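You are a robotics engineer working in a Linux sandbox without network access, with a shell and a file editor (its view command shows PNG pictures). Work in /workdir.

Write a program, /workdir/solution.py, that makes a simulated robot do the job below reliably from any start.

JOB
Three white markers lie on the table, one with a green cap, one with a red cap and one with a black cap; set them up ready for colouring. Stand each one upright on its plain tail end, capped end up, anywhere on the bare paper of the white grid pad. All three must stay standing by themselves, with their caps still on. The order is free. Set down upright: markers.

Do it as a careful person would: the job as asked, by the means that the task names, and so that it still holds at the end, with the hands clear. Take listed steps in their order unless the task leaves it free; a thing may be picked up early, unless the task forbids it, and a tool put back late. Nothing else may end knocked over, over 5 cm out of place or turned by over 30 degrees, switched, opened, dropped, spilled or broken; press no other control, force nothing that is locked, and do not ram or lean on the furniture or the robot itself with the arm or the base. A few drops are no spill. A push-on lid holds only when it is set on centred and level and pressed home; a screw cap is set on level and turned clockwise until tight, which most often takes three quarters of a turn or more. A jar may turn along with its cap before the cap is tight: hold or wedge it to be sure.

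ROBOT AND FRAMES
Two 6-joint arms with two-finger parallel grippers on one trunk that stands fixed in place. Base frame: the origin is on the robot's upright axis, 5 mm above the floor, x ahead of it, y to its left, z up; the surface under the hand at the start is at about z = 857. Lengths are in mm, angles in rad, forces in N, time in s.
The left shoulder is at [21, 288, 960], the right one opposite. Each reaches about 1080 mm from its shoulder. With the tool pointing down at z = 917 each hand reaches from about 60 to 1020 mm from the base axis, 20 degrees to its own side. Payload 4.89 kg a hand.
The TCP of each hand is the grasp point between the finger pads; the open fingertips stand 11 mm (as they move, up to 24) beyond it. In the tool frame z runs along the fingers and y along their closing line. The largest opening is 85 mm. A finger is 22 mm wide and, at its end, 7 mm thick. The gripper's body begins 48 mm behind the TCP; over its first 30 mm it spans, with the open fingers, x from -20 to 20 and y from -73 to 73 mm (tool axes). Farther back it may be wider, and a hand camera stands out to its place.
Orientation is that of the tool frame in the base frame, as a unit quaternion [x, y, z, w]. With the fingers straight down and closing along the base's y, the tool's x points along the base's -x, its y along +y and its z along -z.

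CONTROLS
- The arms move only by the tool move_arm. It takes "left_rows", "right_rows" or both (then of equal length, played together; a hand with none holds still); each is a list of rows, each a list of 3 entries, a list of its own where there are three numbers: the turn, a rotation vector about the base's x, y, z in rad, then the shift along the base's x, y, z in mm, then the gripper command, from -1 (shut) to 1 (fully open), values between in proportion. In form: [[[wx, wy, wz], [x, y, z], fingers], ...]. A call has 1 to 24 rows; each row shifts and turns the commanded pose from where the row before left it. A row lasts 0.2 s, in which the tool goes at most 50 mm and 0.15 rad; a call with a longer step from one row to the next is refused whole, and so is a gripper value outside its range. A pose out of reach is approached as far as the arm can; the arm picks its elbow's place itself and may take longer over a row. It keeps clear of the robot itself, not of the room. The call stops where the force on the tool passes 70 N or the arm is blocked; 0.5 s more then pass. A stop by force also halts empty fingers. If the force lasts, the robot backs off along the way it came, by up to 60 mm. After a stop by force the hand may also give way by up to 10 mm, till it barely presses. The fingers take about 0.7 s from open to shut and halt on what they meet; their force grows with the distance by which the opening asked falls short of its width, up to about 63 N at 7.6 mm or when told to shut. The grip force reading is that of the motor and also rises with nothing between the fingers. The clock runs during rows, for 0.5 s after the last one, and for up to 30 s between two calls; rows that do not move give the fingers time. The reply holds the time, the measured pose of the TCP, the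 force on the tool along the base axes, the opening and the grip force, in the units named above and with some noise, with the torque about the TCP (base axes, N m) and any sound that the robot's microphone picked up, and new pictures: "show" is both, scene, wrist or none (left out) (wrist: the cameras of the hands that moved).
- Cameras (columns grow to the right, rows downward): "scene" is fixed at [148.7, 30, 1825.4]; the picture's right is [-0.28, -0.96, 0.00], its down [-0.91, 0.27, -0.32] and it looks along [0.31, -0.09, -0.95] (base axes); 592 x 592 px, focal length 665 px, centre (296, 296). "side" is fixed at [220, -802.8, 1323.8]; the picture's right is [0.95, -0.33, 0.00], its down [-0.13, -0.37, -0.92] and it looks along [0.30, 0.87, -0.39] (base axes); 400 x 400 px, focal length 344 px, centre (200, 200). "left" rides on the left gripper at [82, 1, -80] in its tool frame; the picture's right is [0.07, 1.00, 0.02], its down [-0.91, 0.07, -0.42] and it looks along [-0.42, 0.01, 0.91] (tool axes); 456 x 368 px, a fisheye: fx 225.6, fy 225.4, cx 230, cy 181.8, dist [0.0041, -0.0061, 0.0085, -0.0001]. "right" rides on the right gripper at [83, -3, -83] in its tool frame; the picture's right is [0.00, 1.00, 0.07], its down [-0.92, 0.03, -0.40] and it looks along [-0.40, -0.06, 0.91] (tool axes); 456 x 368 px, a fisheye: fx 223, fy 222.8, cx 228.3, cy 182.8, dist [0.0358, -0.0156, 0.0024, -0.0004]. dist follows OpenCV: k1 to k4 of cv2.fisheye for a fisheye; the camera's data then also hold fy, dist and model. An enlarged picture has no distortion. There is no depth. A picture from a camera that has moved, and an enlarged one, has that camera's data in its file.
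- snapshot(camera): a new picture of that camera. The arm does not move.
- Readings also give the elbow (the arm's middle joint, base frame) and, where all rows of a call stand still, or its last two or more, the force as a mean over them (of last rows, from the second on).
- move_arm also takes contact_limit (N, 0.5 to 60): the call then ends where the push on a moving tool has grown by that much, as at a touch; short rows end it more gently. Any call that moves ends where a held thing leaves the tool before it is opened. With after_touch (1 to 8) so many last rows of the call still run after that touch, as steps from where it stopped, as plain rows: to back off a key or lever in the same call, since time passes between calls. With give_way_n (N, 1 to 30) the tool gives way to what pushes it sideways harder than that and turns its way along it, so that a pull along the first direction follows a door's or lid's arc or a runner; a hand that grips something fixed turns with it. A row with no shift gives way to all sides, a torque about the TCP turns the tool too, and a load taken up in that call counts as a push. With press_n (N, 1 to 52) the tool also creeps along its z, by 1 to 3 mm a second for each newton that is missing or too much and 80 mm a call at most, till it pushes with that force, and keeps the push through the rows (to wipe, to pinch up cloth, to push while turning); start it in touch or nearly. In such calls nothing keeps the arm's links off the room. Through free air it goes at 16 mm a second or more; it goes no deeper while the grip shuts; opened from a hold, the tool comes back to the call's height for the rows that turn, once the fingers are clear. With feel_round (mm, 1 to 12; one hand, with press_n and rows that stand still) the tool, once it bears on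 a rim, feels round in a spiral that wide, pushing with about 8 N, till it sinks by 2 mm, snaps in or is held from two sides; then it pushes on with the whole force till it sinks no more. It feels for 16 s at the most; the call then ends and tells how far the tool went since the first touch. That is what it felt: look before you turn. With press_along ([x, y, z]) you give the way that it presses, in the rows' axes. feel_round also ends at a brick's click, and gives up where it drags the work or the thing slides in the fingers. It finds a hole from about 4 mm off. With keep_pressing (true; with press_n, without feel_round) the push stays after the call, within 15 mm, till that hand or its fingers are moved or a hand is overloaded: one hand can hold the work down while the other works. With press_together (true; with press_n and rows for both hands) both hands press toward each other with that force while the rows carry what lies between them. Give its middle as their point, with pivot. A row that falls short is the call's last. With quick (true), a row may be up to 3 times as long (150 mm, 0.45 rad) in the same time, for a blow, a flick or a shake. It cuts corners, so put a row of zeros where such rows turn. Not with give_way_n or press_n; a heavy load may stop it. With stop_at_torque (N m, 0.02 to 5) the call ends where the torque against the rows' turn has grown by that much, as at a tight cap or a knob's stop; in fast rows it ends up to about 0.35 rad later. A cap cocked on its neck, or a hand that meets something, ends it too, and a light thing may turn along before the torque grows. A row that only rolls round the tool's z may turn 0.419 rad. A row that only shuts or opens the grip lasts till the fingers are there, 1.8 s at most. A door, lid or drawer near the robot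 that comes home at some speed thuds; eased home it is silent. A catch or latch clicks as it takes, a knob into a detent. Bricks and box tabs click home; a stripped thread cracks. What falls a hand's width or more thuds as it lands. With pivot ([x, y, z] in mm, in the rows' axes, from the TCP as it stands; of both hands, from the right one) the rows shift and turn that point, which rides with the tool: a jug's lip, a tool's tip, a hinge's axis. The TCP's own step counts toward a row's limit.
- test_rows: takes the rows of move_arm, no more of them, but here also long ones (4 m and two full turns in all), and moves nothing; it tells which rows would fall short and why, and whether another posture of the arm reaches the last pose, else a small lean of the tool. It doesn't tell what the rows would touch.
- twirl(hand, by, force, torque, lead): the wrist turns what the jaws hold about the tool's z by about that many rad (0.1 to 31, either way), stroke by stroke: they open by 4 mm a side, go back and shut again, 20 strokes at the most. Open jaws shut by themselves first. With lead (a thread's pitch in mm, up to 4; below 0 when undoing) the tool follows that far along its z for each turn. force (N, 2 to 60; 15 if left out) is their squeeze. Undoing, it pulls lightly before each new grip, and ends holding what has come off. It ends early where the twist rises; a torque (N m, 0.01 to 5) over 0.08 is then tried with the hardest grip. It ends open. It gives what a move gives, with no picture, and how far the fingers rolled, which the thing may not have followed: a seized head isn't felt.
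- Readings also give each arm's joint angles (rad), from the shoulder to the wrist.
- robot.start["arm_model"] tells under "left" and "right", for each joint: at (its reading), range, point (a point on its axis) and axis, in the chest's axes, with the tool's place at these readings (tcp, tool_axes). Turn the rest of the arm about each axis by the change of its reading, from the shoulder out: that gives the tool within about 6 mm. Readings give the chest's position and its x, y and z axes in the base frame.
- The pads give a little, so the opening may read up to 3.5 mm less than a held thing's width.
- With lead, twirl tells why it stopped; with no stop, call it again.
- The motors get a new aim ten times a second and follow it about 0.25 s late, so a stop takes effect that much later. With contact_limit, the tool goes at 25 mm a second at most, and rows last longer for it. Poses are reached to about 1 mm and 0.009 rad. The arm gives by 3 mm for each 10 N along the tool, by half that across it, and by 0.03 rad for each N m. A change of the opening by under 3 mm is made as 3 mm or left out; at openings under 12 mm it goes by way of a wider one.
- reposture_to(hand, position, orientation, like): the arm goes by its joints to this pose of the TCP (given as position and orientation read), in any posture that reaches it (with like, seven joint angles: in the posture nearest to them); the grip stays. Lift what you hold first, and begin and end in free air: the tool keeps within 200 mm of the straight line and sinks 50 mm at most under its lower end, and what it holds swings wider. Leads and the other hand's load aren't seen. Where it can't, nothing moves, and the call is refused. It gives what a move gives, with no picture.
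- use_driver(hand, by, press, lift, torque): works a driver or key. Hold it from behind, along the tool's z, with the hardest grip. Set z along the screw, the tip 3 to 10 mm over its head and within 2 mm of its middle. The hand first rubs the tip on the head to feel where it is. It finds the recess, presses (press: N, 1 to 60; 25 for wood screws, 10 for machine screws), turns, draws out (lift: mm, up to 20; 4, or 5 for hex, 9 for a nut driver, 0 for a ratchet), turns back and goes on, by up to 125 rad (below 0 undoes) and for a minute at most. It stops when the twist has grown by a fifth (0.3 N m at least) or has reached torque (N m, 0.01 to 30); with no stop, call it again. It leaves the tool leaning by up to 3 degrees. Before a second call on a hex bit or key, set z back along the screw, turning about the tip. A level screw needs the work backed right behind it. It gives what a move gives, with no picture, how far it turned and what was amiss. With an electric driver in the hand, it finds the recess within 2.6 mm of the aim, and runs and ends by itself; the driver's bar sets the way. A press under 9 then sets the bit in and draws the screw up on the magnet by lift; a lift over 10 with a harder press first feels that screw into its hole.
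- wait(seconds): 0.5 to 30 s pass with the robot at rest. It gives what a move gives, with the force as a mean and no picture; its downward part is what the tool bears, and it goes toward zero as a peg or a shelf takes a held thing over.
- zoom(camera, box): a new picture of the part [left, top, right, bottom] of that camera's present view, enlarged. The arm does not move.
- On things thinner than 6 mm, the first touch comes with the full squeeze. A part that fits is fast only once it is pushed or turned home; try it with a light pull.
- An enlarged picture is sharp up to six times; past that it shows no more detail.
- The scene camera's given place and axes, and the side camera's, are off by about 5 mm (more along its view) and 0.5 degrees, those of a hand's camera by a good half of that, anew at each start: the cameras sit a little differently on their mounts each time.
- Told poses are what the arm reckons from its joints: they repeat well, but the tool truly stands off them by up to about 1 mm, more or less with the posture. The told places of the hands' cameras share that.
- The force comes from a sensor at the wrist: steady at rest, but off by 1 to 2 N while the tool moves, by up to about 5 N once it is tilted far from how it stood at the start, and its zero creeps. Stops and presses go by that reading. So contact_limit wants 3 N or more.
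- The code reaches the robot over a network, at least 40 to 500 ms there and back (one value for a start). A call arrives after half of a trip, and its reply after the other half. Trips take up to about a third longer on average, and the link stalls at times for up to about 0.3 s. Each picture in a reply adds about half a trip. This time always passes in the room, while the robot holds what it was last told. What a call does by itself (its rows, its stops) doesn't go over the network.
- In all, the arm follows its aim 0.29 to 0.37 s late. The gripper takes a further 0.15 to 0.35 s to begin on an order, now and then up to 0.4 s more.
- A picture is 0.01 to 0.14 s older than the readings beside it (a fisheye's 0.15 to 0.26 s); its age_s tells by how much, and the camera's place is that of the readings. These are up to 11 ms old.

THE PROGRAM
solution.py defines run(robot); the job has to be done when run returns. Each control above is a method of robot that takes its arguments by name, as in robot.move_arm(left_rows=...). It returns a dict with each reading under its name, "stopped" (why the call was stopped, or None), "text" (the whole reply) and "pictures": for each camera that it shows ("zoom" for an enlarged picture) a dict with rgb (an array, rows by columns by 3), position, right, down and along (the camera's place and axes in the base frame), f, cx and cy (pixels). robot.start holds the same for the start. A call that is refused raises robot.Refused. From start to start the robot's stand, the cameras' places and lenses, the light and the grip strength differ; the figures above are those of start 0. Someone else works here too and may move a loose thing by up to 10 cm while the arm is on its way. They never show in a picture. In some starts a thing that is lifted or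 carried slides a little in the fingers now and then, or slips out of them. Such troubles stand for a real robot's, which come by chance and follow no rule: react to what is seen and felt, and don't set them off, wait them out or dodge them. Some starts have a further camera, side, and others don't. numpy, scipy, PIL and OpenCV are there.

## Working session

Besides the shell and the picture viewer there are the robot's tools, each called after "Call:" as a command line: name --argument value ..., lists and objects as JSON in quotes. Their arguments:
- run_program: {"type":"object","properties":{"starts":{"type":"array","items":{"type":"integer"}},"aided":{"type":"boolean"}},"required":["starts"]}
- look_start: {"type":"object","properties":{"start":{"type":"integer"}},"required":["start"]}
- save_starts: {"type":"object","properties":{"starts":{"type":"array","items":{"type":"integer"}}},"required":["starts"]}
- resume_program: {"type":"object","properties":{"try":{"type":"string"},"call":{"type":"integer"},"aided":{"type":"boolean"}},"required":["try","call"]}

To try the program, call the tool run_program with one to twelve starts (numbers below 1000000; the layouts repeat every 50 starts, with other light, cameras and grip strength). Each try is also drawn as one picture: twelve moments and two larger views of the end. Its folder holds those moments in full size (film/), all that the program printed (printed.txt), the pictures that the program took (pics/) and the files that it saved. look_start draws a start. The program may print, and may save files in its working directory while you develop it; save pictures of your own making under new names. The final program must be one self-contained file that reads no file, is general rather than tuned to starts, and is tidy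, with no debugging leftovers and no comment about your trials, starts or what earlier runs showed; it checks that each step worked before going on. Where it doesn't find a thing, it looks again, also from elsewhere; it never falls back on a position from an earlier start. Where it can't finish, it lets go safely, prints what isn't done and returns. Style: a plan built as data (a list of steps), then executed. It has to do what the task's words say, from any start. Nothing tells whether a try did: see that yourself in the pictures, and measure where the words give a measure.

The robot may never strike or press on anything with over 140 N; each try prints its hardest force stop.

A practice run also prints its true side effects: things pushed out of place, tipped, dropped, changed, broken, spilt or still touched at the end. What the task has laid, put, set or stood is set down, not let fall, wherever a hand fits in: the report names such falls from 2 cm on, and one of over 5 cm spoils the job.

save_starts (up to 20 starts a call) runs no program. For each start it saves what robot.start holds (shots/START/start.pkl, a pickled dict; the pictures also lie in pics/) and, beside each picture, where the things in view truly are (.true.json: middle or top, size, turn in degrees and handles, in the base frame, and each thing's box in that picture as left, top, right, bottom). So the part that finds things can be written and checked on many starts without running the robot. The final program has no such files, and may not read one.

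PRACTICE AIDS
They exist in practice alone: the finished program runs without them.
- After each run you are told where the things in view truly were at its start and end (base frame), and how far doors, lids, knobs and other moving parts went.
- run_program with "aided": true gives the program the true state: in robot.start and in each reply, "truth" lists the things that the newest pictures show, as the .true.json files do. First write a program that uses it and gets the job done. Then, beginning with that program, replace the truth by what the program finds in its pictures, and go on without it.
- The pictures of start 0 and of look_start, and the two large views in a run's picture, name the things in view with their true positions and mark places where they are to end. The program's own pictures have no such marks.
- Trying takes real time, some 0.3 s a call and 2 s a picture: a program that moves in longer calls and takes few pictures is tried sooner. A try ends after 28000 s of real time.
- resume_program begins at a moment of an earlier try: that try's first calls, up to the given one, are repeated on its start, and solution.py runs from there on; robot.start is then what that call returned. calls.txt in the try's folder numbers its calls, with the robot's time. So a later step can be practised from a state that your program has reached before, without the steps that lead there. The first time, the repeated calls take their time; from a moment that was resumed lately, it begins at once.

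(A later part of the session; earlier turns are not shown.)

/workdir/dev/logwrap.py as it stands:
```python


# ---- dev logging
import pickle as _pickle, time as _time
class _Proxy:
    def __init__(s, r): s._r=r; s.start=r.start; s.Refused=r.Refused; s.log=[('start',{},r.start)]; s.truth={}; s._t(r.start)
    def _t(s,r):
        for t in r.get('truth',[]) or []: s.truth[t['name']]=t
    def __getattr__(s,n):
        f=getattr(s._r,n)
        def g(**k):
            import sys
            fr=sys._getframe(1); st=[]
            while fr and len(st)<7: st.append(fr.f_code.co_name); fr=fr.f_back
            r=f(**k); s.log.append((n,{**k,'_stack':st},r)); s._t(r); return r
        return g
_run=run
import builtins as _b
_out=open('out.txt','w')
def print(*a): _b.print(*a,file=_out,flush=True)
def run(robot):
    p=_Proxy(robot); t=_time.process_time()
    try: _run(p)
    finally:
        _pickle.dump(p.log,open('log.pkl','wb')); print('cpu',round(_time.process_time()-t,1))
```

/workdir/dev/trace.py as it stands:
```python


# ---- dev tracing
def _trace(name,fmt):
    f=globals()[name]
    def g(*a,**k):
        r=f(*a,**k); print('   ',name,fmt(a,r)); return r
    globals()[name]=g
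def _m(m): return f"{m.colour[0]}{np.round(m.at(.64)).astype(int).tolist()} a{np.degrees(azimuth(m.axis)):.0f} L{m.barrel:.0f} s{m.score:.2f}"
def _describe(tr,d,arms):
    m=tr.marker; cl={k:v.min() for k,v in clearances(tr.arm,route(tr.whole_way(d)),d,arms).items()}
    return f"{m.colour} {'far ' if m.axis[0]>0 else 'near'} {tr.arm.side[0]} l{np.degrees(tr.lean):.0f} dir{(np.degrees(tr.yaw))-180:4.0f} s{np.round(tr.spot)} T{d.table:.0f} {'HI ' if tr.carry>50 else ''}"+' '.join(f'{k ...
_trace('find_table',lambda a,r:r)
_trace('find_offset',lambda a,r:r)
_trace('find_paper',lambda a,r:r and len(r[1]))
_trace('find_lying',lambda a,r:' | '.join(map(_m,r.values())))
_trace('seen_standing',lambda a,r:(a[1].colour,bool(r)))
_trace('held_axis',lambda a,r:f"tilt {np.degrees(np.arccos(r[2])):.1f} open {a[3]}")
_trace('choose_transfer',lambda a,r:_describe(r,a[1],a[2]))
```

```bash
cd /workdir && cat src/00_head.py src/10_geometry.py src/20_view.py src/25_desk.py src/30_markers.py
```

```text
"""Stand the three markers on the grid pad, capped end up.

A marker is pinched with the hand leaning toward its tail, so that a quarter
turn about the closing line brings it upright with the hand still clear of the
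table. Lengths are in mm, angles in rad, places in the base frame.
"""
from collections import Counter
from dataclasses import dataclass, field, replace

import cv2
import numpy as np
from scipy import ndimage
from scipy.spatial import ConvexHull
from scipy.spatial.distance import cdist
from scipy.spatial.transform import Rotation

UP = np.array([0.0, 0.0, 1.0])
COLOURS = ("green", "red", "black")

# The hand, in its tool frame.
PINCH = np.array([-6.0, 0.0, 20.0])
OPEN_FINGERTIPS = np.array([[11.0, 45.0, 12.0], [11.0, -45.0, 12.0]])
FULL_OPENING, PICK_OPENING, RELEASE_OPENING = 85.0, 36.0, 50.0
HAND_SPHERES = np.array([
    [0, 20, 10, 15], [0, -20, 10, 15], [0, 26, -18, 18], [0, -26, -18, 18],
    [0, 42, -45, 24], [0, -42, -45, 24], [0, 42, -72, 24], [0, -42, -72, 24],
    [85, 0, -92, 23], [55, 0, -112, 16], [-48, 0, -112, 26],
    [0, 0, -85, 40], [0, 0, -125, 45], [0, 0, -165, 46], [0, 0, -205, 46], [0, 0, -255, 52]], float)
FINGER_SPHERES, UPPER_ARM_SPHERES = 4, 6
JUTTING_SPHERES, FOREARM_SPHERES = slice(4, 11), slice(18, 23)

# A marker: the nominal length of its white barrel, and the rest as shares of that length.
BARREL = 108.0
CAP_SHARE, WIDTH_SHARE, AXIS_SHARE, GRIP_SHARE = 0.283, 0.143, 0.063, 0.77

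# Heights over the table.
PARK_HEIGHT, TRAVEL_HEIGHT, HOVER_HEIGHT, FEEL_HEIGHT = 280.0, 220.0, 100.0, 32.0
CARRY_HEIGHTS = (22.0, 175.0)
PAD_HEIGHT, FLAT_THINGS, TALL_THINGS = 6.0, 16.0, 115.0

# What the pictures have to show.
DESK_REACH, MARKER_REACH = 560.0, 400.0
LEAST_AGREEMENT = 0.45
FAINT_EDGE, BOLD_EDGE = 0.026, 0.06
LEAST_PAD_AREA, RULER_WIDTH, LEAST_CLEARANCE = 230.0 ** 2, 28.0, 32.0
LEAST_SCORE = {"green": 1.35, "red": 1.35, "black": 1.6}

PICK_LEANS = np.radians([20, 25, 30, 35, 40, 45])
BEST_LEAN = np.radians(30)
WITHDRAWAL = 70.0
TOLERATED_TILT, LARGEST_CORRECTION = np.radians([2.5, 15])
MOST_ATTEMPTS, MOST_RECOVERIES = 10, 3

# Room to keep from each kind of obstacle: the least, the wanted, and how much it counts.
ROOM = {
    "joints": (0.04, 0.3, 6), "table": (-8, 15, 6), "clutter": (-np.inf, 30, 1),
    "trunk": (-20, 40, 6), "other arm": (0, 70, 6), "standing": (6, 40, 10),
    "own arm": (22, 50, 8),
}
FORBIDDEN = 1000.0


class Setback(Exception):
    """A step did not have the result it should have."""


@dataclass
class Marker:
    colour: str
    tail: np.ndarray
    axis: np.ndarray
    barrel: float
    score: float = 0.0

    def at(self, share):
        """The point of the axis so many barrel lengths from the tail."""
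        return self.tail + self.axis * self.barrel * share

    @property
    def top(self):
        return self.at(1 + CAP_SHARE)

    def is_near(self, other, distance):
        return np.linalg.norm([self.tail - other.tail, self.top - other.top], axis=1).max() < distance


# ---------------------------------------------------------------- geometry

def unit(v):
    v = np.asarray(v, float)
    return v / np.maximum(np.linalg.norm(v, axis=-1, keepdims=True), 1e-9)


def dot(a, b):
    return np.sum(a * b, axis=-1)


def heading(yaw):
    yaw = np.asarray(yaw, float)
    return np.stack([np.cos(yaw), np.sin(yaw), np.zeros_like(yaw)], -1)


def azimuth(v):
    return np.arctan2(v[..., 1], v[..., 0])


def turn_between(first, second):
    """Rotation vector, in base axes, that takes one tool frame into another."""
    return Rotation.from_matrix(second @ np.swapaxes(first, -1, -2)).as_rotvec()


def gap_to_segment(points, a, b):
    share = np.clip(dot(points - a, b - a) / max(dot(b - a, b - a), 1e-9), 0, 1)
    return np.linalg.norm(points - a - share[..., None] * (b - a), axis=-1)


def depth_inside(corners, points):
    """How far points lie inside the convex outline round these corners, seen from above; below 0 outside."""
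    sides = ConvexHull(corners[:, :2]).equations
    return -(points[..., :2] @ sides[:, :2].T + sides[:, 2]).max(axis=-1)


def tool_frames(poses):
    """TCP positions and tool axes of poses [x, y, z, yaw, lean].

    x, y, z place the pinch point. The closing line is level, the camera's side
    faces the azimuth yaw, and lean swings the fingertips toward that side.
    """
    poses = np.asarray(poses, float)
    side, lean = heading(poses[..., 3]), poses[..., 4:5]
    x = side * np.cos(lean) + UP * np.sin(lean)
    z = side * np.sin(lean) - UP * np.cos(lean)
    axes = np.stack([x, np.cross(z, x), z], -1)
    return poses[..., :3] - axes @ PINCH, axes


def pose_of(tcp, axes):
    side = unit(np.cross(UP, axes[:, 1]))
    return np.array([*(tcp + axes @ PINCH), azimuth(side), np.arctan2(axes[:, 2] @ side, -axes[2, 2])])


def shifted(pose, offset):
    moved = np.array(pose, float)
    moved[..., :3] += offset
    return moved


def route(corners, stride=35.0, turn=0.12):
    """Closely spaced poses on the way through the given ones, without the first."""
    legs = []
    for a, b in zip(corners, corners[1:]):
        steps = max(np.linalg.norm(b[:3] - a[:3]) / stride, np.linalg.norm(b[3:] - a[3:]) / turn)
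        legs.append(np.linspace(a, b, int(steps) + 2)[1:])
    return np.concatenate(legs)


class Linkage:
    """One arm's kinematics, elbow up, and the spheres that enclose its links."""

    def __init__(self, start, side):
        model = start["arm_model"][side]
        chest, axes = np.array(start["chest position"]), np.array(start["chest axes"])
        point = chest + np.array(model["point"]) @ axes
        hinge, roll = np.array(model["axis"])[[1, 6]] @ axes
        tcp = chest + np.array(model["tcp"]) @ axes
        self.base = point[0]
        self.offset = (point - self.base) @ hinge
        self.upper = np.linalg.norm(np.cross(point[3] - point[1], hinge))
        self.fore = np.linalg.norm(np.cross(point[4] - point[3], hinge))
        self.neck = np.linalg.norm(np.cross(tcp - point[5], roll))
        self.hand = abs((tcp - point[5]) @ roll)
        self.bend_limit = model["range"][3][1]
        self.roll_limit = model["range"][6][1]

    def bearing(self, tcp, axes):
        """Azimuth of the plane in which the arm folds."""
        out = tcp - self.hand * axes[..., 2] - self.base
        radius = np.hypot(out[..., 0], out[..., 1])
        return azimuth(out) - np.arcsin(np.clip(self.offset[6] / radius, -1, 1))

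    def unwound(self, poses):
        """The same poses with each yaw in the one turn that the wrist can roll through."""
        poses = np.array(poses, float)
        bearing = self.bearing(*tool_frames(poses))
        poses[..., 3] = bearing + (poses[..., 3] - bearing) % (2 * np.pi)
        return poses

    def posture(self, poses):
        """For n poses: sphere centres, their radii and the least spare joint travel."""
        tcp, axes = tool_frames(poses)
        radial = heading(self.bearing(tcp, axes))
        hinge = np.cross(UP, radial)
        wrist = tcp - self.hand * axes[..., 2]
        neck = unit(np.cross(axes[..., 2], hinge))
        reach = wrist - self.neck * neck - self.base
        out, high = dot(reach, radial), reach[:, 2]
        cosine = (out ** 2 + high ** 2 - self.upper ** 2 - self.fore ** 2) / (2 * self.upper * self.fore)
        bend = np.arccos(np.clip(cosine, -1, 1))
        lift = np.arctan2(out, high) - np.arctan2(self.fore * np.sin(bend), self.upper + self.fore * np.cos(bend))
        roll = np.arccos(np.clip(-dot(axes[..., 0], neck), -1, 1))
        spare = np.min([bend - 0.3, self.bend_limit - bend, self.roll_limit - roll,
                        dot(wrist - self.base, radial) / 100 - 1], axis=0)

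        elbow = self.base + self.upper * (radial * np.sin(lift)[:, None] + UP * np.cos(lift)[:, None])
        cuff = self.base + radial * out[:, None] + UP * high[:, None]
        balls = [(tcp + axes @ ball[:3], ball[3]) for ball in HAND_SPHERES]
        balls += [(cuff + hinge * self.offset[6] + neck * step, 50) for step in (-20, 45)]
        balls += [(cuff + hinge * self.offset[6] * share, 52) for share in (-0.1, 0.5)]
        balls += [(cuff + (elbow - cuff) * share + hinge * self.offset[3], 50) for share in np.linspace(0.15, 1, 6)]
        balls += [(elbow + (self.base - elbow) * share + hinge * self.offset[1], 70)
                  for share in np.linspace(0, 1, UPPER_ARM_SPHERES)]
        return np.stack([ball[0] for ball in balls], 1), np.array([ball[1] for ball in balls]), spare


# ---------------------------------------------------------------- pictures

class View:
    """A picture together with its camera. A tone is the logarithm of a colour."""

    def __init__(self, picture):
        self.tone = np.log(np.asarray(picture["rgb"], np.float32) + 8)
        self.clear = np.ones(self.tone.shape[:2], np.uint8)
        self.eye = np.array(picture["position"], float)
        self.axes = np.array([picture["right"], picture["down"], picture["along"]], float)
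        self.focal = np.array([picture["f"], picture.get("fy", picture["f"])], float)
        self.centre = np.array([picture["cx"], picture["cy"]], float)
        self.fisheye = picture.get("model") == "fisheye"
        self.dist = np.append(picture.get("dist", []), np.zeros(5))

    def project(self, points):
        """Pixels of base-frame points; those far off the camera's axis are put outside the picture."""
        ray = (np.asarray(points, float) - self.eye) @ self.axes.T
        flat = ray[..., :2] / np.maximum(ray[..., 2:], 1e-3)
        radius = np.maximum(np.hypot(flat[..., :1], flat[..., 1:]), 1e-9)
        angle = np.arctan(radius)
        if self.fisheye:
            flat = flat / radius * angle * np.polyval([*self.dist[3::-1], 1], angle ** 2)
        else:
            flat = flat * np.polyval([*self.dist[[4, 1, 0]], 1], np.minimum(radius, 1) ** 2)
        return np.where(angle < 1.0, flat * self.focal + self.centre, -1e3)

    def sample(self, points):
        """Tones at a 2-d array of base-frame points, and which of them the picture shows."""
        pixels = np.float32(self.project(points) - 0.5)
        return (cv2.remap(self.tone, pixels, None, cv2.INTER_LINEAR, borderMode=cv2.BORDER_REPLICATE),
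                cv2.remap(self.clear, pixels, None, cv2.INTER_NEAREST) > 0)

    def ignore_spheres(self, centres, radii):
        sizes = radii * self.focal[0] / np.maximum((centres - self.eye) @ self.axes[2], radii)
        for (column, row), size in zip(self.project(centres), sizes):
            cv2.circle(self.clear, (int(column), int(row)), int(size), 0, -1)


def grid(centre, along, across, reach, step):
    """Points of a plane: rows step along one direction, columns along the other."""
    rows, columns = (np.arange(-int(half / step), int(half / step) + 1) * step for half in reach)
    return centre + rows[:, None, None] * along + columns[:, None] * across


def level_grid(centre, height, reach, step):
    return grid(np.append(centre[:2], height), heading(0), heading(np.pi / 2), (reach, reach), step)


def blur(image, sigma):
    return cv2.GaussianBlur(image, (0, 0), sigma)


def greyed(tone):
    return cv2.transform(tone, np.full((1, 3), 1 / 3, np.float32))


def apart(tone, other):
    return np.sqrt(greyed((tone - other) ** 2))


def soft(contrast, half=0.2):
    """A contrast squeezed into -1..1, so that no single feature outweighs the others."""
    return contrast / (np.abs(contrast) + half)


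# ---------------------------------------------------------------- seeing the desk

def detail(view, points):
    """The fine pattern that a view shows on a plane, evened in strength; 0 where it is not seen."""
    tone, seen = view.sample(points)
    pattern = blur(greyed(tone), 1.0) - blur(greyed(tone), 3.0)
    return pattern / np.sqrt(blur(pattern ** 2, 4.0) + 1e-3) * ndimage.binary_erosion(seen, iterations=3)


def find_table(pairs):
    """The height of the level plane on which these pairs of views agree, or None if there is none."""
    def correlation(first, second, height, step):
        points = level_grid(first.eye, height, first.eye[2] - height, step * (first.eye[2] - height))
        a, b = detail(first, points), detail(second, points)
        return 2 * np.sum(a * b) / (np.sum((a ** 2 + b ** 2)[a * b != 0]) + 100)

    def agreement(height, step=0.02):
        return np.mean([correlation(*pair, height, step) for pair in pairs])

    rough = max(min(first.eye[2] for first, _ in pairs) - np.geomspace(150, 700, 80), key=agreement)
    if agreement(rough) < LEAST_AGREEMENT:
        return None
    return max(rough + np.arange(-16, 17), key=lambda height: agreement(height, 0.01))


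def find_offset(view, hand_views, centre, height):
    """The level shift of a fixed camera that makes it agree with the hand cameras about the table."""
    step, border = 3.0, 13
    points = level_grid(centre, height, DESK_REACH, step)
    close = sum(detail(hand_view, points) for hand_view in hand_views)[border:-border, border:-border]
    match = cv2.matchTemplate(detail(view, points), close, cv2.TM_CCORR)
    shift = border - np.array(np.unravel_index(match.argmax(), match.shape))
    return step * np.append(shift, 0) * (np.abs(shift).max() < border)


def find_paper(view, centre, height):
    """The corners of the pad's outline and spots [x, y, z, clearance] on its bare paper, or None.

    The pad is the wide, pale area with blank stretches that lies on the olive mat.
    """
    step = 2.0
    points = level_grid(centre, height, DESK_REACH, step)
    tone, seen = view.sample(points)
    edges = blur(np.hypot(*np.gradient(blur(greyed(tone), 1.5))), 2.0)
    tone = blur(tone, 1.2)

    def away_from(mask):
        return step * ndimage.distance_transform_edt(~mask)

    blanks, count = ndimage.label(away_from((edges > FAINT_EDGE) | ~seen) > 25)
    best_share, pad = 0.45, np.zeros_like(seen)
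    for blank in (blanks == label for label in range(1, count + 1)):
        red, green, blue = np.moveaxis(tone - np.median(tone[blank], axis=0), -1, 0)
        olive = green - blue > 0.2
        pale = seen & ~olive & (green > -0.7) & (blue - red < 0.35)
        parts = ndimage.label(cv2.morphologyEx(np.uint8(pale), cv2.MORPH_OPEN, np.ones((13, 13))))[0]
        area = ndimage.binary_fill_holes(np.isin(parts, parts[blank & (parts > 0)]))
        rim = seen & (np.abs(away_from(area) - 5) < 2)
        share = np.sum(rim & olive & (blue < -0.35)) / (rim.sum() + 200)
        if share > best_share and area.sum() * step ** 2 > LEAST_PAD_AREA:
            best_share, pad = share, area

    margin = away_from(~pad)
    edges[margin < RULER_WIDTH] = 0
    clearance = np.min([margin, away_from(edges > FAINT_EDGE) - 5, away_from(edges > BOLD_EDGE) - 20], axis=0)
    spots = np.dstack([points, clearance])[::8, ::8].reshape(-1, 4)
    spots = spots[spots[:, 3] > LEAST_CLEARANCE]
    if len(spots) == 0:
        return None
    return points[pad][ConvexHull(points[pad][:, :2]).vertices], spots


# ---------------------------------------------------------------- seeing the markers

def cap_likeness(tint):
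    """How much a tone, taken relative to white, is like each of the caps; 1 at the most."""
    red, green, blue = np.moveaxis(tint, -1, 0)
    greenness, redness = (green - np.maximum(red, blue)) / 0.25, (red - green) / 0.6
    blackness = np.minimum(-np.maximum(red, green) / 0.6, 2 - 2.5 * np.maximum(greenness, redness))
    return np.clip([greenness, redness, blackness], 0, 1)


def marker_scores(tone, pixels_per_mm):
    """For each colour, how well each pixel does as the middle of a barrel whose cap points down the picture.

    Places and sizes are given along and across a marker of nominal size.
    """
    def means(image, size, *places):
        length, width = (2 * int(side * pixels_per_mm / 2) + 1 for side in size)
        box = cv2.blur(image, (width, length))
        return [np.roll(box, np.round(np.multiply(place, -pixels_per_mm)).astype(int), (0, 1)) for place in places]

    grey = greyed(tone)
    stations = (-41, -20, 1, 22, 43)
    unprinted = cv2.morphologyEx(grey, cv2.MORPH_CLOSE, np.ones((1, 2 * int(4.5 * pixels_per_mm) + 1)))
    barrel = means(unprinted, (20, 13), *[(station, 0) for station in stations])
    lefts, rights = (means(grey, (20, 3), *[(station, side) for station in stations]) for side in (-9, 9))
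    ridge = np.mean(soft(barrel - np.maximum(lefts, rights)), axis=0)

    past_tail, tail, shoulder, past_shoulder = means(grey, (4, 9), (-56, 0), (-52, 0), (52, 0), (56, 0))
    no_label, label = means(grey, (12, 5), (-32, 0), (32, 0))
    heel, neck, foot, crown, past_cap = means(tone, (9, 7), (-46, 0), (48, 0), (61, 0), (77, 0), (91, 0))
    outline = soft(apart(crown, past_cap)) / 3
    for part, station in ((foot, 61), (crown, 77)):
        left, right = means(tone, (10, 3), (station, -9), (station, 9))
        outline += soft(np.minimum(apart(part, left), apart(part, right))) / 3

    grain = np.abs(np.gradient(blur(grey, 1.5 * pixels_per_mm), axis=0)) * pixels_per_mm
    rough = means(grain, (66, 12), (-14, 0))[0] + 0.5 * means(grain, (18, 8), (69, 0))[0]

    shape = (1.5 * ridge + outline + 0.4 * soft(tail - past_tail) + 0.5 * soft(shoulder - past_shoulder, 0.6)
             + 0.3 * soft(no_label - label) - 15 * rough)
    cap = (foot + crown) / 2
    return shape * np.minimum(cap_likeness(cap - neck), cap_likeness(cap - np.maximum(neck, heel)))


def matches(view, centre, reach, step, yaws, barrels):
    """Likely markers that lie level, with one of these directions and sizes; the best comes first."""
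    found = []
    for yaw in yaws:
        axis = heading(yaw)
        points = grid(centre, axis, np.cross(UP, axis), (reach + 110, reach + 16), step)
        tone, seen = view.sample(points)
        valid = cv2.erode(np.uint8(seen), np.ones((int(130 / step), 1)))
        valid[np.linalg.norm(points - centre, axis=-1) > reach] = 0
        for barrel in barrels:
            for colour, scores in zip(COLOURS, marker_scores(tone, barrel / BARREL / step) * valid):
                peaks = (scores > LEAST_SCORE[colour] / 2) & (scores == cv2.dilate(scores, np.ones((31, 31))))
                found += [Marker(colour, middle - axis * barrel / 2, axis, barrel, score)
                          for middle, score in zip(points[peaks], scores[peaks])]
    return sorted(found, key=lambda marker: -marker.score)


def refined(view, guess):
    for reach, turns, sizes in ((9, [-4, -2, 0, 2, 4], [0.92, 1, 1.08]), (3, [-1, 0, 1], [0.97, 1, 1.03])):
        near = matches(view, guess.at(0.5), reach, 0.7,
                       azimuth(guess.axis) + np.radians(turns), np.multiply(sizes, guess.barrel))
        guess = next((marker for marker in near if marker.colour == guess.colour), replace(guess, score=0))
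    return guess


def find_lying(view, colours, centre, reach, standing=()):
    """The markers of these colours that lie level within reach of the centre, at its height."""
    def explained(guess, others):
        sight = unit(guess.at(0.7) - view.eye)
        return any(gap_to_segment(sight, unit(other.tail - view.eye), unit(other.top - view.eye))
                   < 8 / np.linalg.norm(other.tail - view.eye) for other in others)

    rough = matches(view, centre, reach, 2.0, np.radians(np.arange(0, 360, 5)), [BARREL])
    markers = {}
    for colour in COLOURS:
        guesses = []
        for guess in rough:
            if guess.colour == colour and len(guesses) < 4:
                repeated = any(guess.is_near(other, 20) for other in guesses)
                if not repeated and not explained(guess, [*markers.values(), *standing]):
                    guesses.append(guess)
        best = max((refined(view, guess) for guess in guesses), key=lambda marker: marker.score, default=None)
        if best and best.score > LEAST_SCORE[colour]:
            markers[colour] = best
    return {colour: marker for colour, marker in markers.items() if colour in colours}


def seen_standing(view, marker):
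    """Whether the cap shows where it is when the marker stands."""
    cap = marker.at(1 + CAP_SHARE / 2)
    across = unit(np.cross(cap - view.eye, UP))
    tone, seen = view.sample(grid(cap, unit(np.cross(across, cap - view.eye)), across, (7, 20), 1.0))
    white = np.percentile(view.sample(grid(marker.at(0.5), UP, across, (45, 14), 1.0))[0], 75, axis=(0, 1))
    tone = blur(tone, 1.5)
    middle, left, right = tone[:, 11:-11], tone[:, :-22], tone[:, 22:]
    likeness = cap_likeness(middle - white)[COLOURS.index(marker.colour)]
    return seen.all() and np.max(likeness * soft(np.minimum(apart(middle, left), apart(middle, right)))) > 0.5


def held_axis(view, marker, closing_line, width):
    """The true direction of a held marker, from how the two edges of its barrel converge in the picture."""
    step, half = 0.1, 0.28 * marker.barrel
    upper = marker.at(0.59)
    tone, _ = view.sample(grid(upper - half * marker.axis, -marker.axis, closing_line, (half, 22), step))
    light = cv2.GaussianBlur(np.exp(2.2 * tone), (0, 0), sigmaX=1, sigmaY=8)[::5]
    level = cv2.GaussianBlur(light, (0, 0), sigmaX=20, sigmaY=0.5)
    edges = soft(apart(np.gradient(light, axis=1) / level, 0), 0.4)

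    slopes = np.linspace(-0.12, 0.12, 481)
    lines = np.array([cv2.warpAffine(edges, np.float32([[1, 5 * slope, 0], [0, 1, 0]]), edges.shape[::-1],
                                     flags=cv2.INTER_CUBIC | cv2.WARP_INVERSE_MAP).mean(axis=0) for slope in slopes])
    strength, slopes = lines.max(axis=0), slopes[lines.argmax(axis=0)]
    offsets = (np.arange(len(strength)) - len(strength) // 2) * step
    span, centre = offsets - offsets[:, None], (offsets + offsets[:, None]) / 2
    plausible = (np.abs(span / width - 1.02) < 0.1) & (np.abs(centre) < 9)
    pair = np.unravel_index(np.argmax(strength * strength[:, None] * plausible), plausible.shape)
    axis = unit(np.cross(*[np.cross(upper + offsets[edge] * closing_line - view.eye,
                                    slopes[edge] * closing_line - marker.axis) for edge in pair]))
    return axis * np.sign(axis @ marker.axis)
```

```bash
cd /workdir && cat src/40_arm.py src/50_plan.py
```

```text
# ---------------------------------------------------------------- moving

class Arm:
    """Moves one arm and keeps track of the pose it was last told to take."""

    def __init__(self, robot, side):
        self.robot, self.side = robot, side
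        self.linkage = Linkage(robot.start, side)
        self.reply = robot.start
        self.tcp, self.axes = self.measured()
        self.home = self.tcp
        self.opening = min(self.reading("opening"), FULL_OPENING)
        self.camera = View(robot.start["pictures"][side])
        self.camera.eye, self.camera.axes = (self.camera.eye - self.tcp) @ self.axes, self.camera.axes @ self.axes

    def reading(self, name):
        return self.reply[f"{self.side}_{name}"]

    def measured(self):
        return np.array(self.reading("position")), Rotation.from_quat(self.reading("orientation")).as_matrix()

    @property
    def pose(self):
        return self.linkage.unwound(pose_of(self.tcp, self.axes))

    @property
    def holding(self):
        return self.opening == 0 and self.reading("opening") > 6

    def rows(self, tcps, frames, stride=45.0, turn=0.14):
        fingers = 2 * self.opening / FULL_OPENING - 1
        rows, tcp, axes = [], self.tcp, self.axes
        for next_tcp, next_axes in zip(tcps, frames):
            swing, shift = turn_between(axes, next_axes), next_tcp - tcp
            count = int(max(np.linalg.norm(swing) / turn, np.linalg.norm(shift) / stride)) + 1
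            rows += [[(swing / count).tolist(), (shift / count).tolist(), fingers]] * count
            tcp, axes = next_tcp, next_axes
        return rows

    def track(self, tcps, frames, stride=45.0, **options):
        """Go through these tool frames; returns why the arm stopped early, or None."""
        rows = self.rows(tcps, frames, stride)
        for first in range(0, len(rows), 24):
            self.reply = self.robot.move_arm(**{f"{self.side}_rows": rows[first:first + 24]}, **options)
            if self.reply["stopped"]:
                break
        tcp, axes = self.measured()
        turned = np.linalg.norm(turn_between(axes, frames[-1])) < 0.025
        arrived = turned and np.linalg.norm(tcp - tcps[-1]) < 4
        stopped = self.reply["stopped"] or (None if arrived else "the arm fell short")
        self.tcp = tcp if stopped else tcps[-1]
        self.axes = frames[-1] if turned else axes
        return stopped

    def move(self, tcps, frames, stride=45.0):
        stopped = self.track(tcps, frames, stride)
        if stopped:
            raise Setback(stopped)

    def follow(self, corners, stride=45.0):
        self.move(*tool_frames(route([self.pose, *corners])), stride)

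    def shift(self, offset):
        self.move([self.tcp + offset], [self.axes])

    def lower_to_touch(self, expected_height):
        depth = self.pose[2] - expected_height + 25
        self.track([self.tcp - depth * UP], [self.axes], stride=1.3, contact_limit=3.5)
        if not self.reply["stopped"]:
            raise Setback("nothing was felt below the hand")

    def set_fingers(self, opening):
        self.opening = float(opening)
        self.track([self.tcp] * 2, [self.axes] * 2)

    def can_follow(self, corners):
        rows = self.rows(*tool_frames(route([self.pose, *corners], 400.0, 0.7)), 1e4, 10.0)
        try:
            reply = self.robot.test_rows(**{f"{self.side}_rows": rows[:24]})
        except self.robot.Refused:
            return False
        return "would fall short" not in reply["text"]

    def view(self):
        return View(self.robot.snapshot(camera=self.side)["pictures"][self.side])

    def view_past_fingers(self):
        view = self.view()
        view.clear[int(self.camera.project(OPEN_FINGERTIPS)[:, 1].min()) - 12:] = 0
        return view

    def close_up(self, marker, shares, margin):
        """An enlarged view of this stretch of a marker."""
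        points = [marker.at(share) + side * self.axes[:, 1] for share in shares for side in (-margin, margin)]
        pixels = self.camera.project((points - self.tcp) @ self.axes)
        pixels = np.clip(pixels, 0, self.camera.clear.shape[::-1]).astype(int)
        box = [*pixels.min(axis=0).tolist(), *pixels.max(axis=0).tolist()]
        return View(self.robot.zoom(camera=self.side, box=box)["pictures"]["zoom"])


# ---------------------------------------------------------------- planning

@dataclass
class Desk:
    """What is known about the workplace."""
    table: float = None
    pad: np.ndarray = None
    spots: np.ndarray = None
    lying: dict = field(default_factory=dict)
    standing: dict = field(default_factory=dict)

    @property
    def pad_middle(self):
        return (self.pad.min(axis=0) + self.pad.max(axis=0)) / 2

    @property
    def open_area(self):
        """Corners of the part that is taken to be free of tall things: the pad, the markers and the way there."""
        ring = 55 * heading(np.arange(8) * np.pi / 4)
        corners = np.vstack([self.pad, *(end + ring for marker in self.lying.values()
                                         for end in (marker.tail, marker.top))])
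        return np.vstack([corners, corners * [0, 1, 1]])


@dataclass
class Transfer:
    """How one marker gets from where it lies to where it is to stand."""
    arm: Arm
    marker: Marker
    lean: float
    spot: np.ndarray
    yaw: float
    carry: float = CARRY_HEIGHTS[0]
    width: float = None

    @property
    def grip(self):
        return grip_pose(self.arm, self.marker, self.lean)

    @property
    def place(self):
        return place_poses(self.arm, self.marker, self.lean, self.spot[None], [self.yaw])[0]

    def way_in(self, desk):
        return overhead_way(self.arm, shifted(self.grip, HOVER_HEIGHT * UP), desk)

    def way_over(self, desk):
        """Up, upright and across to above the spot, with the tail kept low.

        The way climbs before the pad's edge, so that a marker that has slid down
        onto the table is lifted over the edge and does not catch on it.
        """
        grip, above = shifted(self.grip, self.carry * UP), shifted(self.place, FEEL_HEIGHT * UP)
        line = np.linspace(grip[:2], above[:2], 30)
        upright = [*line[np.argmax(depth_inside(desk.pad, line) > -30)], grip[2], *above[3:]]
        turn = np.linspace(grip, upright, 4)
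        turn[:, 2] += (GRIP_SHARE - AXIS_SHARE) * self.marker.barrel * np.sin(np.linspace(0, np.pi / 2, 4))
        across = np.array([turn[-1], above])
        across[:, 2] = across[:, 2].max()
        return [*turn, *across, above]

    def whole_way(self, desk):
        back = withdrawn(self.place)
        return [*self.way_in(desk), self.grip, *self.way_over(desk), self.place, back, raised(back, desk)]

    def swept(self, desk):
        """Points through which the carried marker passes."""
        poses = route(self.way_over(desk))
        tailward = tool_frames(poses)[1] @ [np.cos(self.lean), 0, np.sin(self.lean)]
        reaches = self.marker.barrel * (GRIP_SHARE - np.linspace(0, 1 + CAP_SHARE, 8))
        return poses[:, :3] + reaches[:, None, None] * tailward


def grip_pose(arm, marker, lean):
    return arm.linkage.unwound([*marker.at(GRIP_SHARE), azimuth(-marker.axis), lean])


def place_poses(arm, marker, lean, spots, yaws):
    pinch = spots[:, :3] + GRIP_SHARE * marker.barrel * UP
    return arm.linkage.unwound([[*point, yaw, lean - np.pi / 2] for point in pinch for yaw in yaws])


def withdrawn(poses):
    return shifted(poses, -WITHDRAWAL * tool_frames(poses)[1][..., 2])


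def raised(pose, desk):
    return shifted(pose, max(desk.table + TRAVEL_HEIGHT - pose[2], 0) * UP)


def overhead_way(arm, goal, desk):
    return [raised(arm.pose, desk), raised(goal, desk), goal]


def shortfall(have, want):
    return np.maximum(1 - have / want, 0) ** 2


def room_to_standing(points, desk):
    gaps = [gap_to_segment(points, marker.tail, marker.top) - 8 for marker in desk.standing.values()]
    return np.min([*gaps, np.full(points.shape[:-1], 1e3)], axis=0)


def clearances(arm, poses, desk, arms):
    """For each kind of obstacle, how much room the arm has at each pose."""
    centres, radii, spare = arm.linkage.posture(poses)
    centres, radii = centres[:, :-UPPER_ARM_SPHERES], radii[:-UPPER_ARM_SPHERES]
    height, from_base = centres[..., 2] - desk.table, centres - arm.linkage.base
    other = next(other for other in arms if other is not arm)
    their_centres, their_radii, _ = other.linkage.posture(other.pose[None])

    def off_block(beside, above):
        return np.hypot(np.maximum(beside, 0), np.maximum(above, 0)) + np.minimum(np.maximum(beside, above), 0)

    gaps = {
        "table": np.where(np.arange(len(radii)) < FINGER_SPHERES, 1e3, height - FLAT_THINGS),
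        "clutter": off_block(depth_inside(desk.open_area, centres), height - TALL_THINGS),
        "trunk": off_block(from_base[..., 0] - 100, from_base[..., 2] + 160),
        "other arm": (cdist(centres.reshape(-1, 3), their_centres[0]) - their_radii).min(1).reshape(height.shape),
        "standing": room_to_standing(centres, desk),
    }
    apart = np.linalg.norm(centres[:, JUTTING_SPHERES, None] - centres[:, None, FOREARM_SPHERES], axis=-1)
    own = (apart - radii[JUTTING_SPHERES, None] - radii[FOREARM_SPHERES]).min(axis=(1, 2))
    return {"joints": spare, "own arm": own, **{kind: (gap - radii).min(axis=1) for kind, gap in gaps.items()}}


def risk(rooms):
    """How badly these clearances fall short; 0 where there is plenty of room."""
    total = 0.0
    for kind, room in rooms.items():
        least, wanted, weight = ROOM[kind]
        total = total + weight * shortfall(room, wanted) + FORBIDDEN * (room < least)
    return total


def choose_transfer(marker, desk, arms):
    """The safest arm, lean, spot and hand direction with which the whole way can be driven."""
    yaws = np.radians(np.arange(0, 360, 15))
    spots = desk.spots
    spot_cost = 8 * shortfall(spots[:, 3], 55) + np.linalg.norm(spots[:, :3] - marker.at(0.5), axis=1) / 80
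    for other in desk.standing.values():
        spot_cost += 8 * shortfall(np.linalg.norm(spots[:, :3] - other.tail, axis=1), 170)
    for other in desk.lying.values():
        if other.colour != marker.colour:
            spot_cost += 20 * shortfall(gap_to_segment(spots[:, :3], other.tail, other.top), 120)
    best = np.argsort(spot_cost)[:30]
    spots, spot_cost = spots[best], spot_cost[best]

    options = []
    for arm in arms:
        for lean in PICK_LEANS:
            grip = grip_pose(arm, marker, lean)
            places = place_poses(arm, marker, lean, spots, yaws)
            effort = (np.repeat(spot_cost, len(yaws)) + 0.15 * np.abs(places[:, 3] - grip[3])
                      + ((lean - BEST_LEAN) / 0.25) ** 2)
            cost = effort + sum(risk(clearances(arm, poses, desk, arms)) for poses in (grip[None], places))
            for turn, yaw in enumerate(yaws):
                spot = np.argmin(cost[turn::len(yaws)])
                options.append((cost[spot * len(yaws) + turn], Transfer(arm, marker, lean, spots[spot, :3], yaw)))

    ranked = []
    for cost, low in sorted(options, key=lambda option: option[0])[:60]:
        for carry in CARRY_HEIGHTS:
            transfer = replace(low, carry=carry)
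            on_way = risk(clearances(transfer.arm, route(transfer.whole_way(desk)), desk, arms)).max()
            on_way += risk({"standing": room_to_standing(transfer.swept(desk), desk).min() - 8})
            ranked.append((cost + on_way + carry / 50, transfer))
    for cost, transfer in sorted(ranked, key=lambda option: option[0])[:60]:
        if cost < FORBIDDEN and transfer.arm.can_follow(transfer.whole_way(desk)):
            return transfer
    raise Setback("there is no safe way to stand it up")
```

```bash
cd /workdir && cat src/60_job.py; cat dev/build.sh; cat dev/inject.py
```

```text
# ---------------------------------------------------------------- the steps

class Job:
    """The steps of the job. Each one checks its result and raises a Setback if that is amiss."""

    def __init__(self, robot):
        self.robot = robot
        self.arms = [Arm(robot, "left"), Arm(robot, "right")]
        self.middle = np.mean([arm.tcp for arm in self.arms], axis=0)
        self.desk = Desk()
        self.scene_offset = np.zeros(3)
        self.felt_heights = []
        self.transfer = None
        self.unseen = set(COLOURS)
        self.attempts = Counter()

    def execute(self, plan):
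        """Take the steps in turn, up to the first setback; returns whether all of them worked."""
        for step, *arguments in plan:
            try:
                getattr(self, step)(*arguments)
            except (Setback, self.robot.Refused) as trouble:
                print(f"Setback in step {step}: {trouble}")
                return False
        return True

    def scene_view(self):
        view = View(self.robot.snapshot(camera="scene")["pictures"]["scene"])
        view.eye += self.scene_offset
        for arm in self.arms:
            centres, radii, _ = arm.linkage.posture(arm.pose[None])
            view.ignore_spheres(centres[0], radii)
        return view

    def high_pose(self, arm, x, y):
        return arm.linkage.unwound([x, y, self.desk.table + PARK_HEIGHT, np.pi, 0])

    def views(self):
        """The scene camera's view and then, for as long as more are wanted, the hands' from above the desk."""
        yield self.scene_view()
        for forward in (-30, 170):
            for arm, sideways in zip(self.arms, (110, -110)):
                lookout = self.high_pose(arm, self.middle[0] + forward, self.middle[1] + sideways)
                if arm.can_follow([lookout]):
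                    arm.follow([lookout])
                    view = arm.view()
                    self.park()
                    yield view

    def measure_table(self):
        """Find the table's height from pictures that the hands take before and after a short move."""
        before = [arm.view_past_fingers() for arm in self.arms]
        for offset in ([-80, 0, 30], [20, 0, 0], [90, 30, 0]):
            for arm in self.arms:
                arm.move([arm.home + offset], [arm.axes])
            after = [arm.view_past_fingers() for arm in self.arms]
            self.desk.table = find_table(list(zip(before, after)))
            if self.desk.table is not None:
                self.scene_offset += find_offset(self.scene_view(), before + after, self.middle, self.desk.table)
                return
            before = after
        raise Setback("the table was not found")

    def park(self):
        for arm in self.arms:
            goal = self.high_pose(arm, arm.linkage.base[0] + 400, arm.linkage.base[1])
            if np.linalg.norm(goal - arm.pose) > 1:
                arm.opening = PICK_OPENING
                arm.follow(overhead_way(arm, goal, self.desk))

    def survey(self):
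        """Find the bare paper and account for every marker, standing or lying."""
        desk, paper = self.desk, None
        desk.lying, self.unseen = {}, set(COLOURS)
        for view in self.views():
            paper = paper or find_paper(view, self.middle, desk.table + PAD_HEIGHT)
            if paper:
                desk.pad, desk.spots = paper
                self.middle = np.array([desk.pad[:, 0].min(), *desk.pad_middle[1:]])
            self.unseen -= {colour for colour, marker in desk.standing.items() if seen_standing(view, marker)}
            if self.unseen:
                centre = np.append(self.middle[:2], desk.table + AXIS_SHARE * BARREL)
                desk.lying.update(find_lying(view, self.unseen, centre, MARKER_REACH, desk.standing.values()))
                desk.standing = {colour: marker for colour, marker in desk.standing.items() if colour not in desk.lying}
                self.unseen -= set(desk.lying)
            if paper and not self.unseen:
                break
        if desk.pad is None:
            raise Setback("the grid pad was not found")

    def look_closely(self):
        """Where the hand camera now sees the marker that it is reaching for."""
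        arm, marker = self.transfer.arm, self.transfer.marker
        found = find_lying(arm.close_up(marker, (-0.3, 1.55), 40), [marker.colour], marker.at(0.5), 30)
        if not found:
            raise Setback(f"the {marker.colour} marker is not where it was seen")
        return found[marker.colour]

    def reach_for(self, colour):
        self.attempts[colour] += 1
        if colour not in self.desk.lying:
            raise Setback(f"the {colour} marker was not found")
        for _ in range(3):
            self.park()
            self.transfer = transfer = choose_transfer(self.desk.lying[colour], self.desk, self.arms)
            transfer.arm.follow(transfer.way_in(self.desk))
            self.desk.lying[colour] = seen = self.look_closely()
            if seen.is_near(transfer.marker, 25):
                transfer.marker = seen
                return
        raise Setback(f"the {colour} marker does not stay where it is seen")

    def pick_up(self):
        """Feel for the surface with the open fingers astride the marker, then pinch it."""
        transfer, arm, marker = self.transfer, self.transfer.arm, self.transfer.marker
        arm.follow([shifted(transfer.grip, FEEL_HEIGHT * UP)])
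        if np.linalg.norm(self.look_closely().at(GRIP_SHARE) - marker.at(GRIP_SHARE)) > 8:
            raise Setback(f"the {marker.colour} marker has moved")
        arm.lower_to_touch(transfer.grip[2])
        arm.shift(2 * UP)
        arm.set_fingers(0)
        transfer.width = arm.reading("opening")
        if not 0.7 < transfer.width / (WIDTH_SHARE * marker.barrel) < 1.2:
            raise Setback(f"the fingers did not close on the {marker.colour} marker")

        rise = (arm.pose - transfer.grip)[2]
        self.felt_heights.append(self.desk.table + rise)
        self.desk.table = min(self.felt_heights)
        transfer.marker = replace(marker, tail=marker.tail + rise * UP)
        transfer.spot = np.append(transfer.spot[:2], self.desk.table + PAD_HEIGHT)

    def check_hold(self):
        if not self.transfer.arm.holding:
            raise Setback("the marker slipped out")

    def carry(self):
        way = self.transfer.way_over(self.desk)
        self.transfer.arm.follow(way[:-3])
        self.transfer.arm.follow(way[-3:], stride=25)
        self.check_hold()

    def straighten(self):
        """Turn the hand until its camera sees the marker upright; it may have turned in the fingers."""
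        transfer, arm, barrel = self.transfer, self.transfer.arm, self.transfer.marker.barrel
        for _ in range(5):
            pinch = arm.pose[:3]
            held = replace(transfer.marker, tail=pinch - GRIP_SHARE * barrel * UP, axis=UP)
            axis = held_axis(arm.close_up(held, (-0.03, 0.63), 18), held, arm.axes[:, 1], transfer.width)
            tilt = np.arccos(min(axis[2], 1))
            if tilt < TOLERATED_TILT:
                return
            turn = min(tilt - TOLERATED_TILT / 3, LARGEST_CORRECTION)
            axes = Rotation.from_rotvec(unit(np.cross(axis, UP)) * turn).as_matrix() @ arm.axes
            tcp = pinch + (3 + 1.2 * barrel * (np.cos(tilt - turn) - np.cos(tilt))) * UP - axes @ PINCH
            lowered = arm.linkage.unwound([*transfer.place[:3], *pose_of(tcp, axes)[3:]])
            if risk(clearances(arm, lowered[None], self.desk, self.arms))[0] > FORBIDDEN:
                break
            arm.move([tcp], [axes])
        raise Setback("the marker has turned too far in the fingers")

    def set_down(self):
        """Lower the marker onto the paper. A touch that comes early has to be felt twice."""
        arm, level = self.transfer.arm, self.transfer.place[2]
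        arm.lower_to_touch(level)
        if arm.pose[2] > level + 6:
            arm.lower_to_touch(level)
        self.check_hold()

    def let_go(self):
        arm = self.transfer.arm
        stood = self.note_as_standing()
        arm.set_fingers(arm.reading("opening") + 7)
        arm.set_fingers(RELEASE_OPENING)
        arm.follow([withdrawn(arm.pose)], stride=20)
        self.transfer = None
        if not seen_standing(arm.view(), stood):
            raise Setback(f"the {stood.colour} marker is not seen standing")

    def note_as_standing(self):
        """Expect the marker on the paper under the fingers; each survey checks that anew."""
        marker = self.transfer.marker
        tail = np.append(self.transfer.arm.pose[:2], self.transfer.spot[2])
        self.desk.standing[marker.colour] = replace(marker, tail=tail, axis=UP)
        return self.desk.standing[marker.colour]

    def carry_back(self):
        """Take a marker that is still held back to where it lay."""
        transfer = self.transfer
        if transfer and transfer.arm.holding and transfer.arm.pose[2] > transfer.grip[2] + 15:
            way = route(transfer.way_over(self.desk))
            reached = np.argmin(np.linalg.norm((way - transfer.arm.pose) * [1, 1, 0, 100, 100], axis=1))
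            transfer.arm.follow(shifted(way[reached::-1], 22 * UP))

    def free_hand(self):
        """Put down whatever is held, open the fingers and draw back."""
        if not self.transfer:
            return
        arm = self.transfer.arm
        if arm.holding:
            arm.lower_to_touch(self.desk.table)
        if np.linalg.norm(arm.pose[:2] - self.transfer.spot[:2]) < 10:
            self.note_as_standing()
        arm.set_fingers(PICK_OPENING)
        self.transfer = None
        arm.follow([withdrawn(arm.pose)], stride=20)

    def report(self):
        desk, undone = self.desk, []
        for colour in COLOURS:
            if colour in self.unseen:
                undone.append(f"the {colour} marker could not be seen")
            elif colour not in desk.standing:
                undone.append(f"the {colour} marker is not standing")
            elif depth_inside(desk.pad, desk.standing[colour].tail) < 8:
                undone.append(f"the {colour} marker stands off the pad")
        print("Not done: " + "; ".join(undone) if undone else "All three markers stand on the pad.")


# ---------------------------------------------------------------- the plan

PREPARATION = [("measure_table",), ("park",), ("survey",)]
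RECOVERY = [("carry_back",), ("free_hand",), ("park",), ("survey",)]
RETREAT = [("free_hand",), ("park",)]


def build_plan(job):
    """The steps for the markers that still lie, the one nearest to the pad's middle first."""
    middle, plan = job.desk.pad_middle, []
    for marker in sorted(job.desk.lying.values(), key=lambda marker: np.linalg.norm(marker.at(0.64) - middle)):
        if job.attempts[marker.colour] < MOST_ATTEMPTS:
            plan += [("reach_for", marker.colour), ("pick_up",), ("carry",), ("straighten",), ("set_down",),
                     ("let_go",), ("park",), ("survey",)]
    return plan


def run(robot):
    job = Job(robot)
    ready = any(job.execute(PREPARATION) for _ in range(MOST_RECOVERIES))
    while ready and (plan := build_plan(job)):
        ready = job.execute(plan) or any(job.execute(RECOVERY) for _ in range(MOST_RECOVERIES))
    job.execute(RETREAT)
    job.report()
cd /workdir; cat src/*.py > dev/core.py; cat src/*.py dev/trace.py "$@" dev/logwrap.py > solution.py; python -c "import ast;ast.parse(open('solution.py').read())"


# ---- dev fault injection: first attempt of each marker is released leaning, or dropped on the way
_carry,_straighten=Job.carry,Job.straighten
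def _rng(job):
    if not hasattr(job,'rng'): job.rng=np.random.default_rng(int(abs(job.arms[0].home[0])*10)+1)
    return job.rng
def carry(self):
    t=self.transfer; self.fault=None
    if self.attempts[t.marker.colour]==1:
        self.fault=_rng(self).choice(['drop','lean','none'],p=[.35,.45,.2])
    if self.fault=='drop':
        way=route(t.way_over(self.desk)); k=_rng(self).integers(len(way)//3,len(way))
        t.arm.follow(way[:k]); t.arm.opening=30.; print('INJECT drop',k,len(way)); t.arm.follow(way[k:k+4]); t.arm.set_fingers(30)
        raise Setback('injected')
    _carry(self)
def straighten(self):
    _straighten(self)
    if self.fault=='lean':
        arm=self.transfer.arm; d=_rng(self).choice([-9,11]) if self.transfer.lean>.5 else 11; print('INJECT lean',d)
        arm.follow([arm.pose+[0,0,0,0,np.radians(d)]])
Job.carry,Job.straighten=carry,straighten
```

```bash
cd /workdir && ls runs/011_start1522 runs/011_start1522/film | head -40; cat dev/trace.py dev/logwrap.py; ls dev; ls shots | tr '\n' ' '
```

```text
runs/011_start1522:
calls.txt
film
film.png
log.pkl
out.txt
pics
printed.txt
solution.py

runs/011_start1522/film:
00_0s.png
01_16s.png
02_46s.png
03_65s.png
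04_98s.png
05_116s.png
06_149s.png
07_179s.png
08_214s.png
09_239s.png
10_265s.png
11_310s.png


# ---- dev tracing
def _trace(name,fmt):
    f=globals()[name]
    def g(*a,**k):
        r=f(*a,**k); print('   ',name,fmt(a,r)); return r
    globals()[name]=g
def _m(m): return f"{m.colour[0]}{np.round(m.at(.64)).astype(int).tolist()} a{np.degrees(azimuth(m.axis)):.0f} L{m.barrel:.0f} s{m.score:.2f}"
def _describe(tr,d,arms):
    m=tr.marker; cl={k:v.min() for k,v in clearances(tr.arm,route(tr.whole_way(d)),d,arms).items()}
    return f"{m.colour} {'far ' if m.axis[0]>0 else 'near'} {tr.arm.side[0]} l{np.degrees(tr.lean):.0f} dir{(np.degrees(tr.yaw))-180:4.0f} s{np.round(tr.spot)} T{d.table:.0f} {'HI ' if tr.carry>50 else ''}"+' '.join(f'{k[:2]}{v:.2g}' for k,v in cl.items() if v<ROOM[k][1]*.7)
_trace('find_table',lambda a,r:r)
_trace('find_offset',lambda a,r:r)
_trace('find_paper',lambda a,r:r and len(r[1]))
_trace('find_lying',lambda a,r:' | '.join(map(_m,r.values())))
_trace('seen_standing',lambda a,r:(a[1].colour,bool(r)))
_trace('held_axis',lambda a,r:f"tilt {np.degrees(np.arccos(r[2])):.1f} open {a[3]}")
_trace('choose_transfer',lambda a,r:_describe(r,a[1],a[2]))


# ---- dev logging
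import pickle as _pickle, time as _time
class _Proxy:
    def __init__(s, r): s._r=r; s.start=r.start; s.Refused=r.Refused; s.log=[('start',{},r.start)]; s.truth={}; s._t(r.start)
    def _t(s,r):
        for t in r.get('truth',[]) or []: s.truth[t['name']]=t
    def __getattr__(s,n):
        f=getattr(s._r,n)
        def g(**k):
            import sys
            fr=sys._getframe(1); st=[]
            while fr and len(st)<7: st.append(fr.f_code.co_name); fr=fr.f_back
            r=f(**k); s.log.append((n,{**k,'_stack':st},r)); s._t(r); return r
        return g
_run=run
import builtins as _b
_out=open('out.txt','w')
def print(*a): _b.print(*a,file=_out,flush=True)
def run(robot):
    p=_Proxy(robot); t=_time.process_time()
    try: _run(p)
    finally:
        _pickle.dump(p.log,open('log.pkl','wb')); print('cpu',round(_time.process_time()-t,1))
a.txt
aided.py
aided_run.py
b.txt
base_exp.py
build.sh
core.py
data.py
e1.py
e2.py
e3.py
e4.py
e5.py
h1.py
h2.py
h3.py
h4.py
h5.py
h6.py
inject.py
logwrap.py
m.png
m1.png
mont.py
moves.py
mtest.py
ov.py
p1.py
p2.py
plantest.py
res.py
s1.py
scene.txt
selfc.py
sheet.py
slips.py
strips.pkl
sub.py
sweep_exp.py
t2.py
t3.py
t4.py
tl.py
topple_run.py
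trace.py
truth.py
v1.py
0 1 10 11 12 13 14 15 16 17 18 19 2 20 21 22 23 24 25 26 27 28 29 3 30 31 32 33 34 35 36 37 38 39 4 5 6 7 8 9 
```

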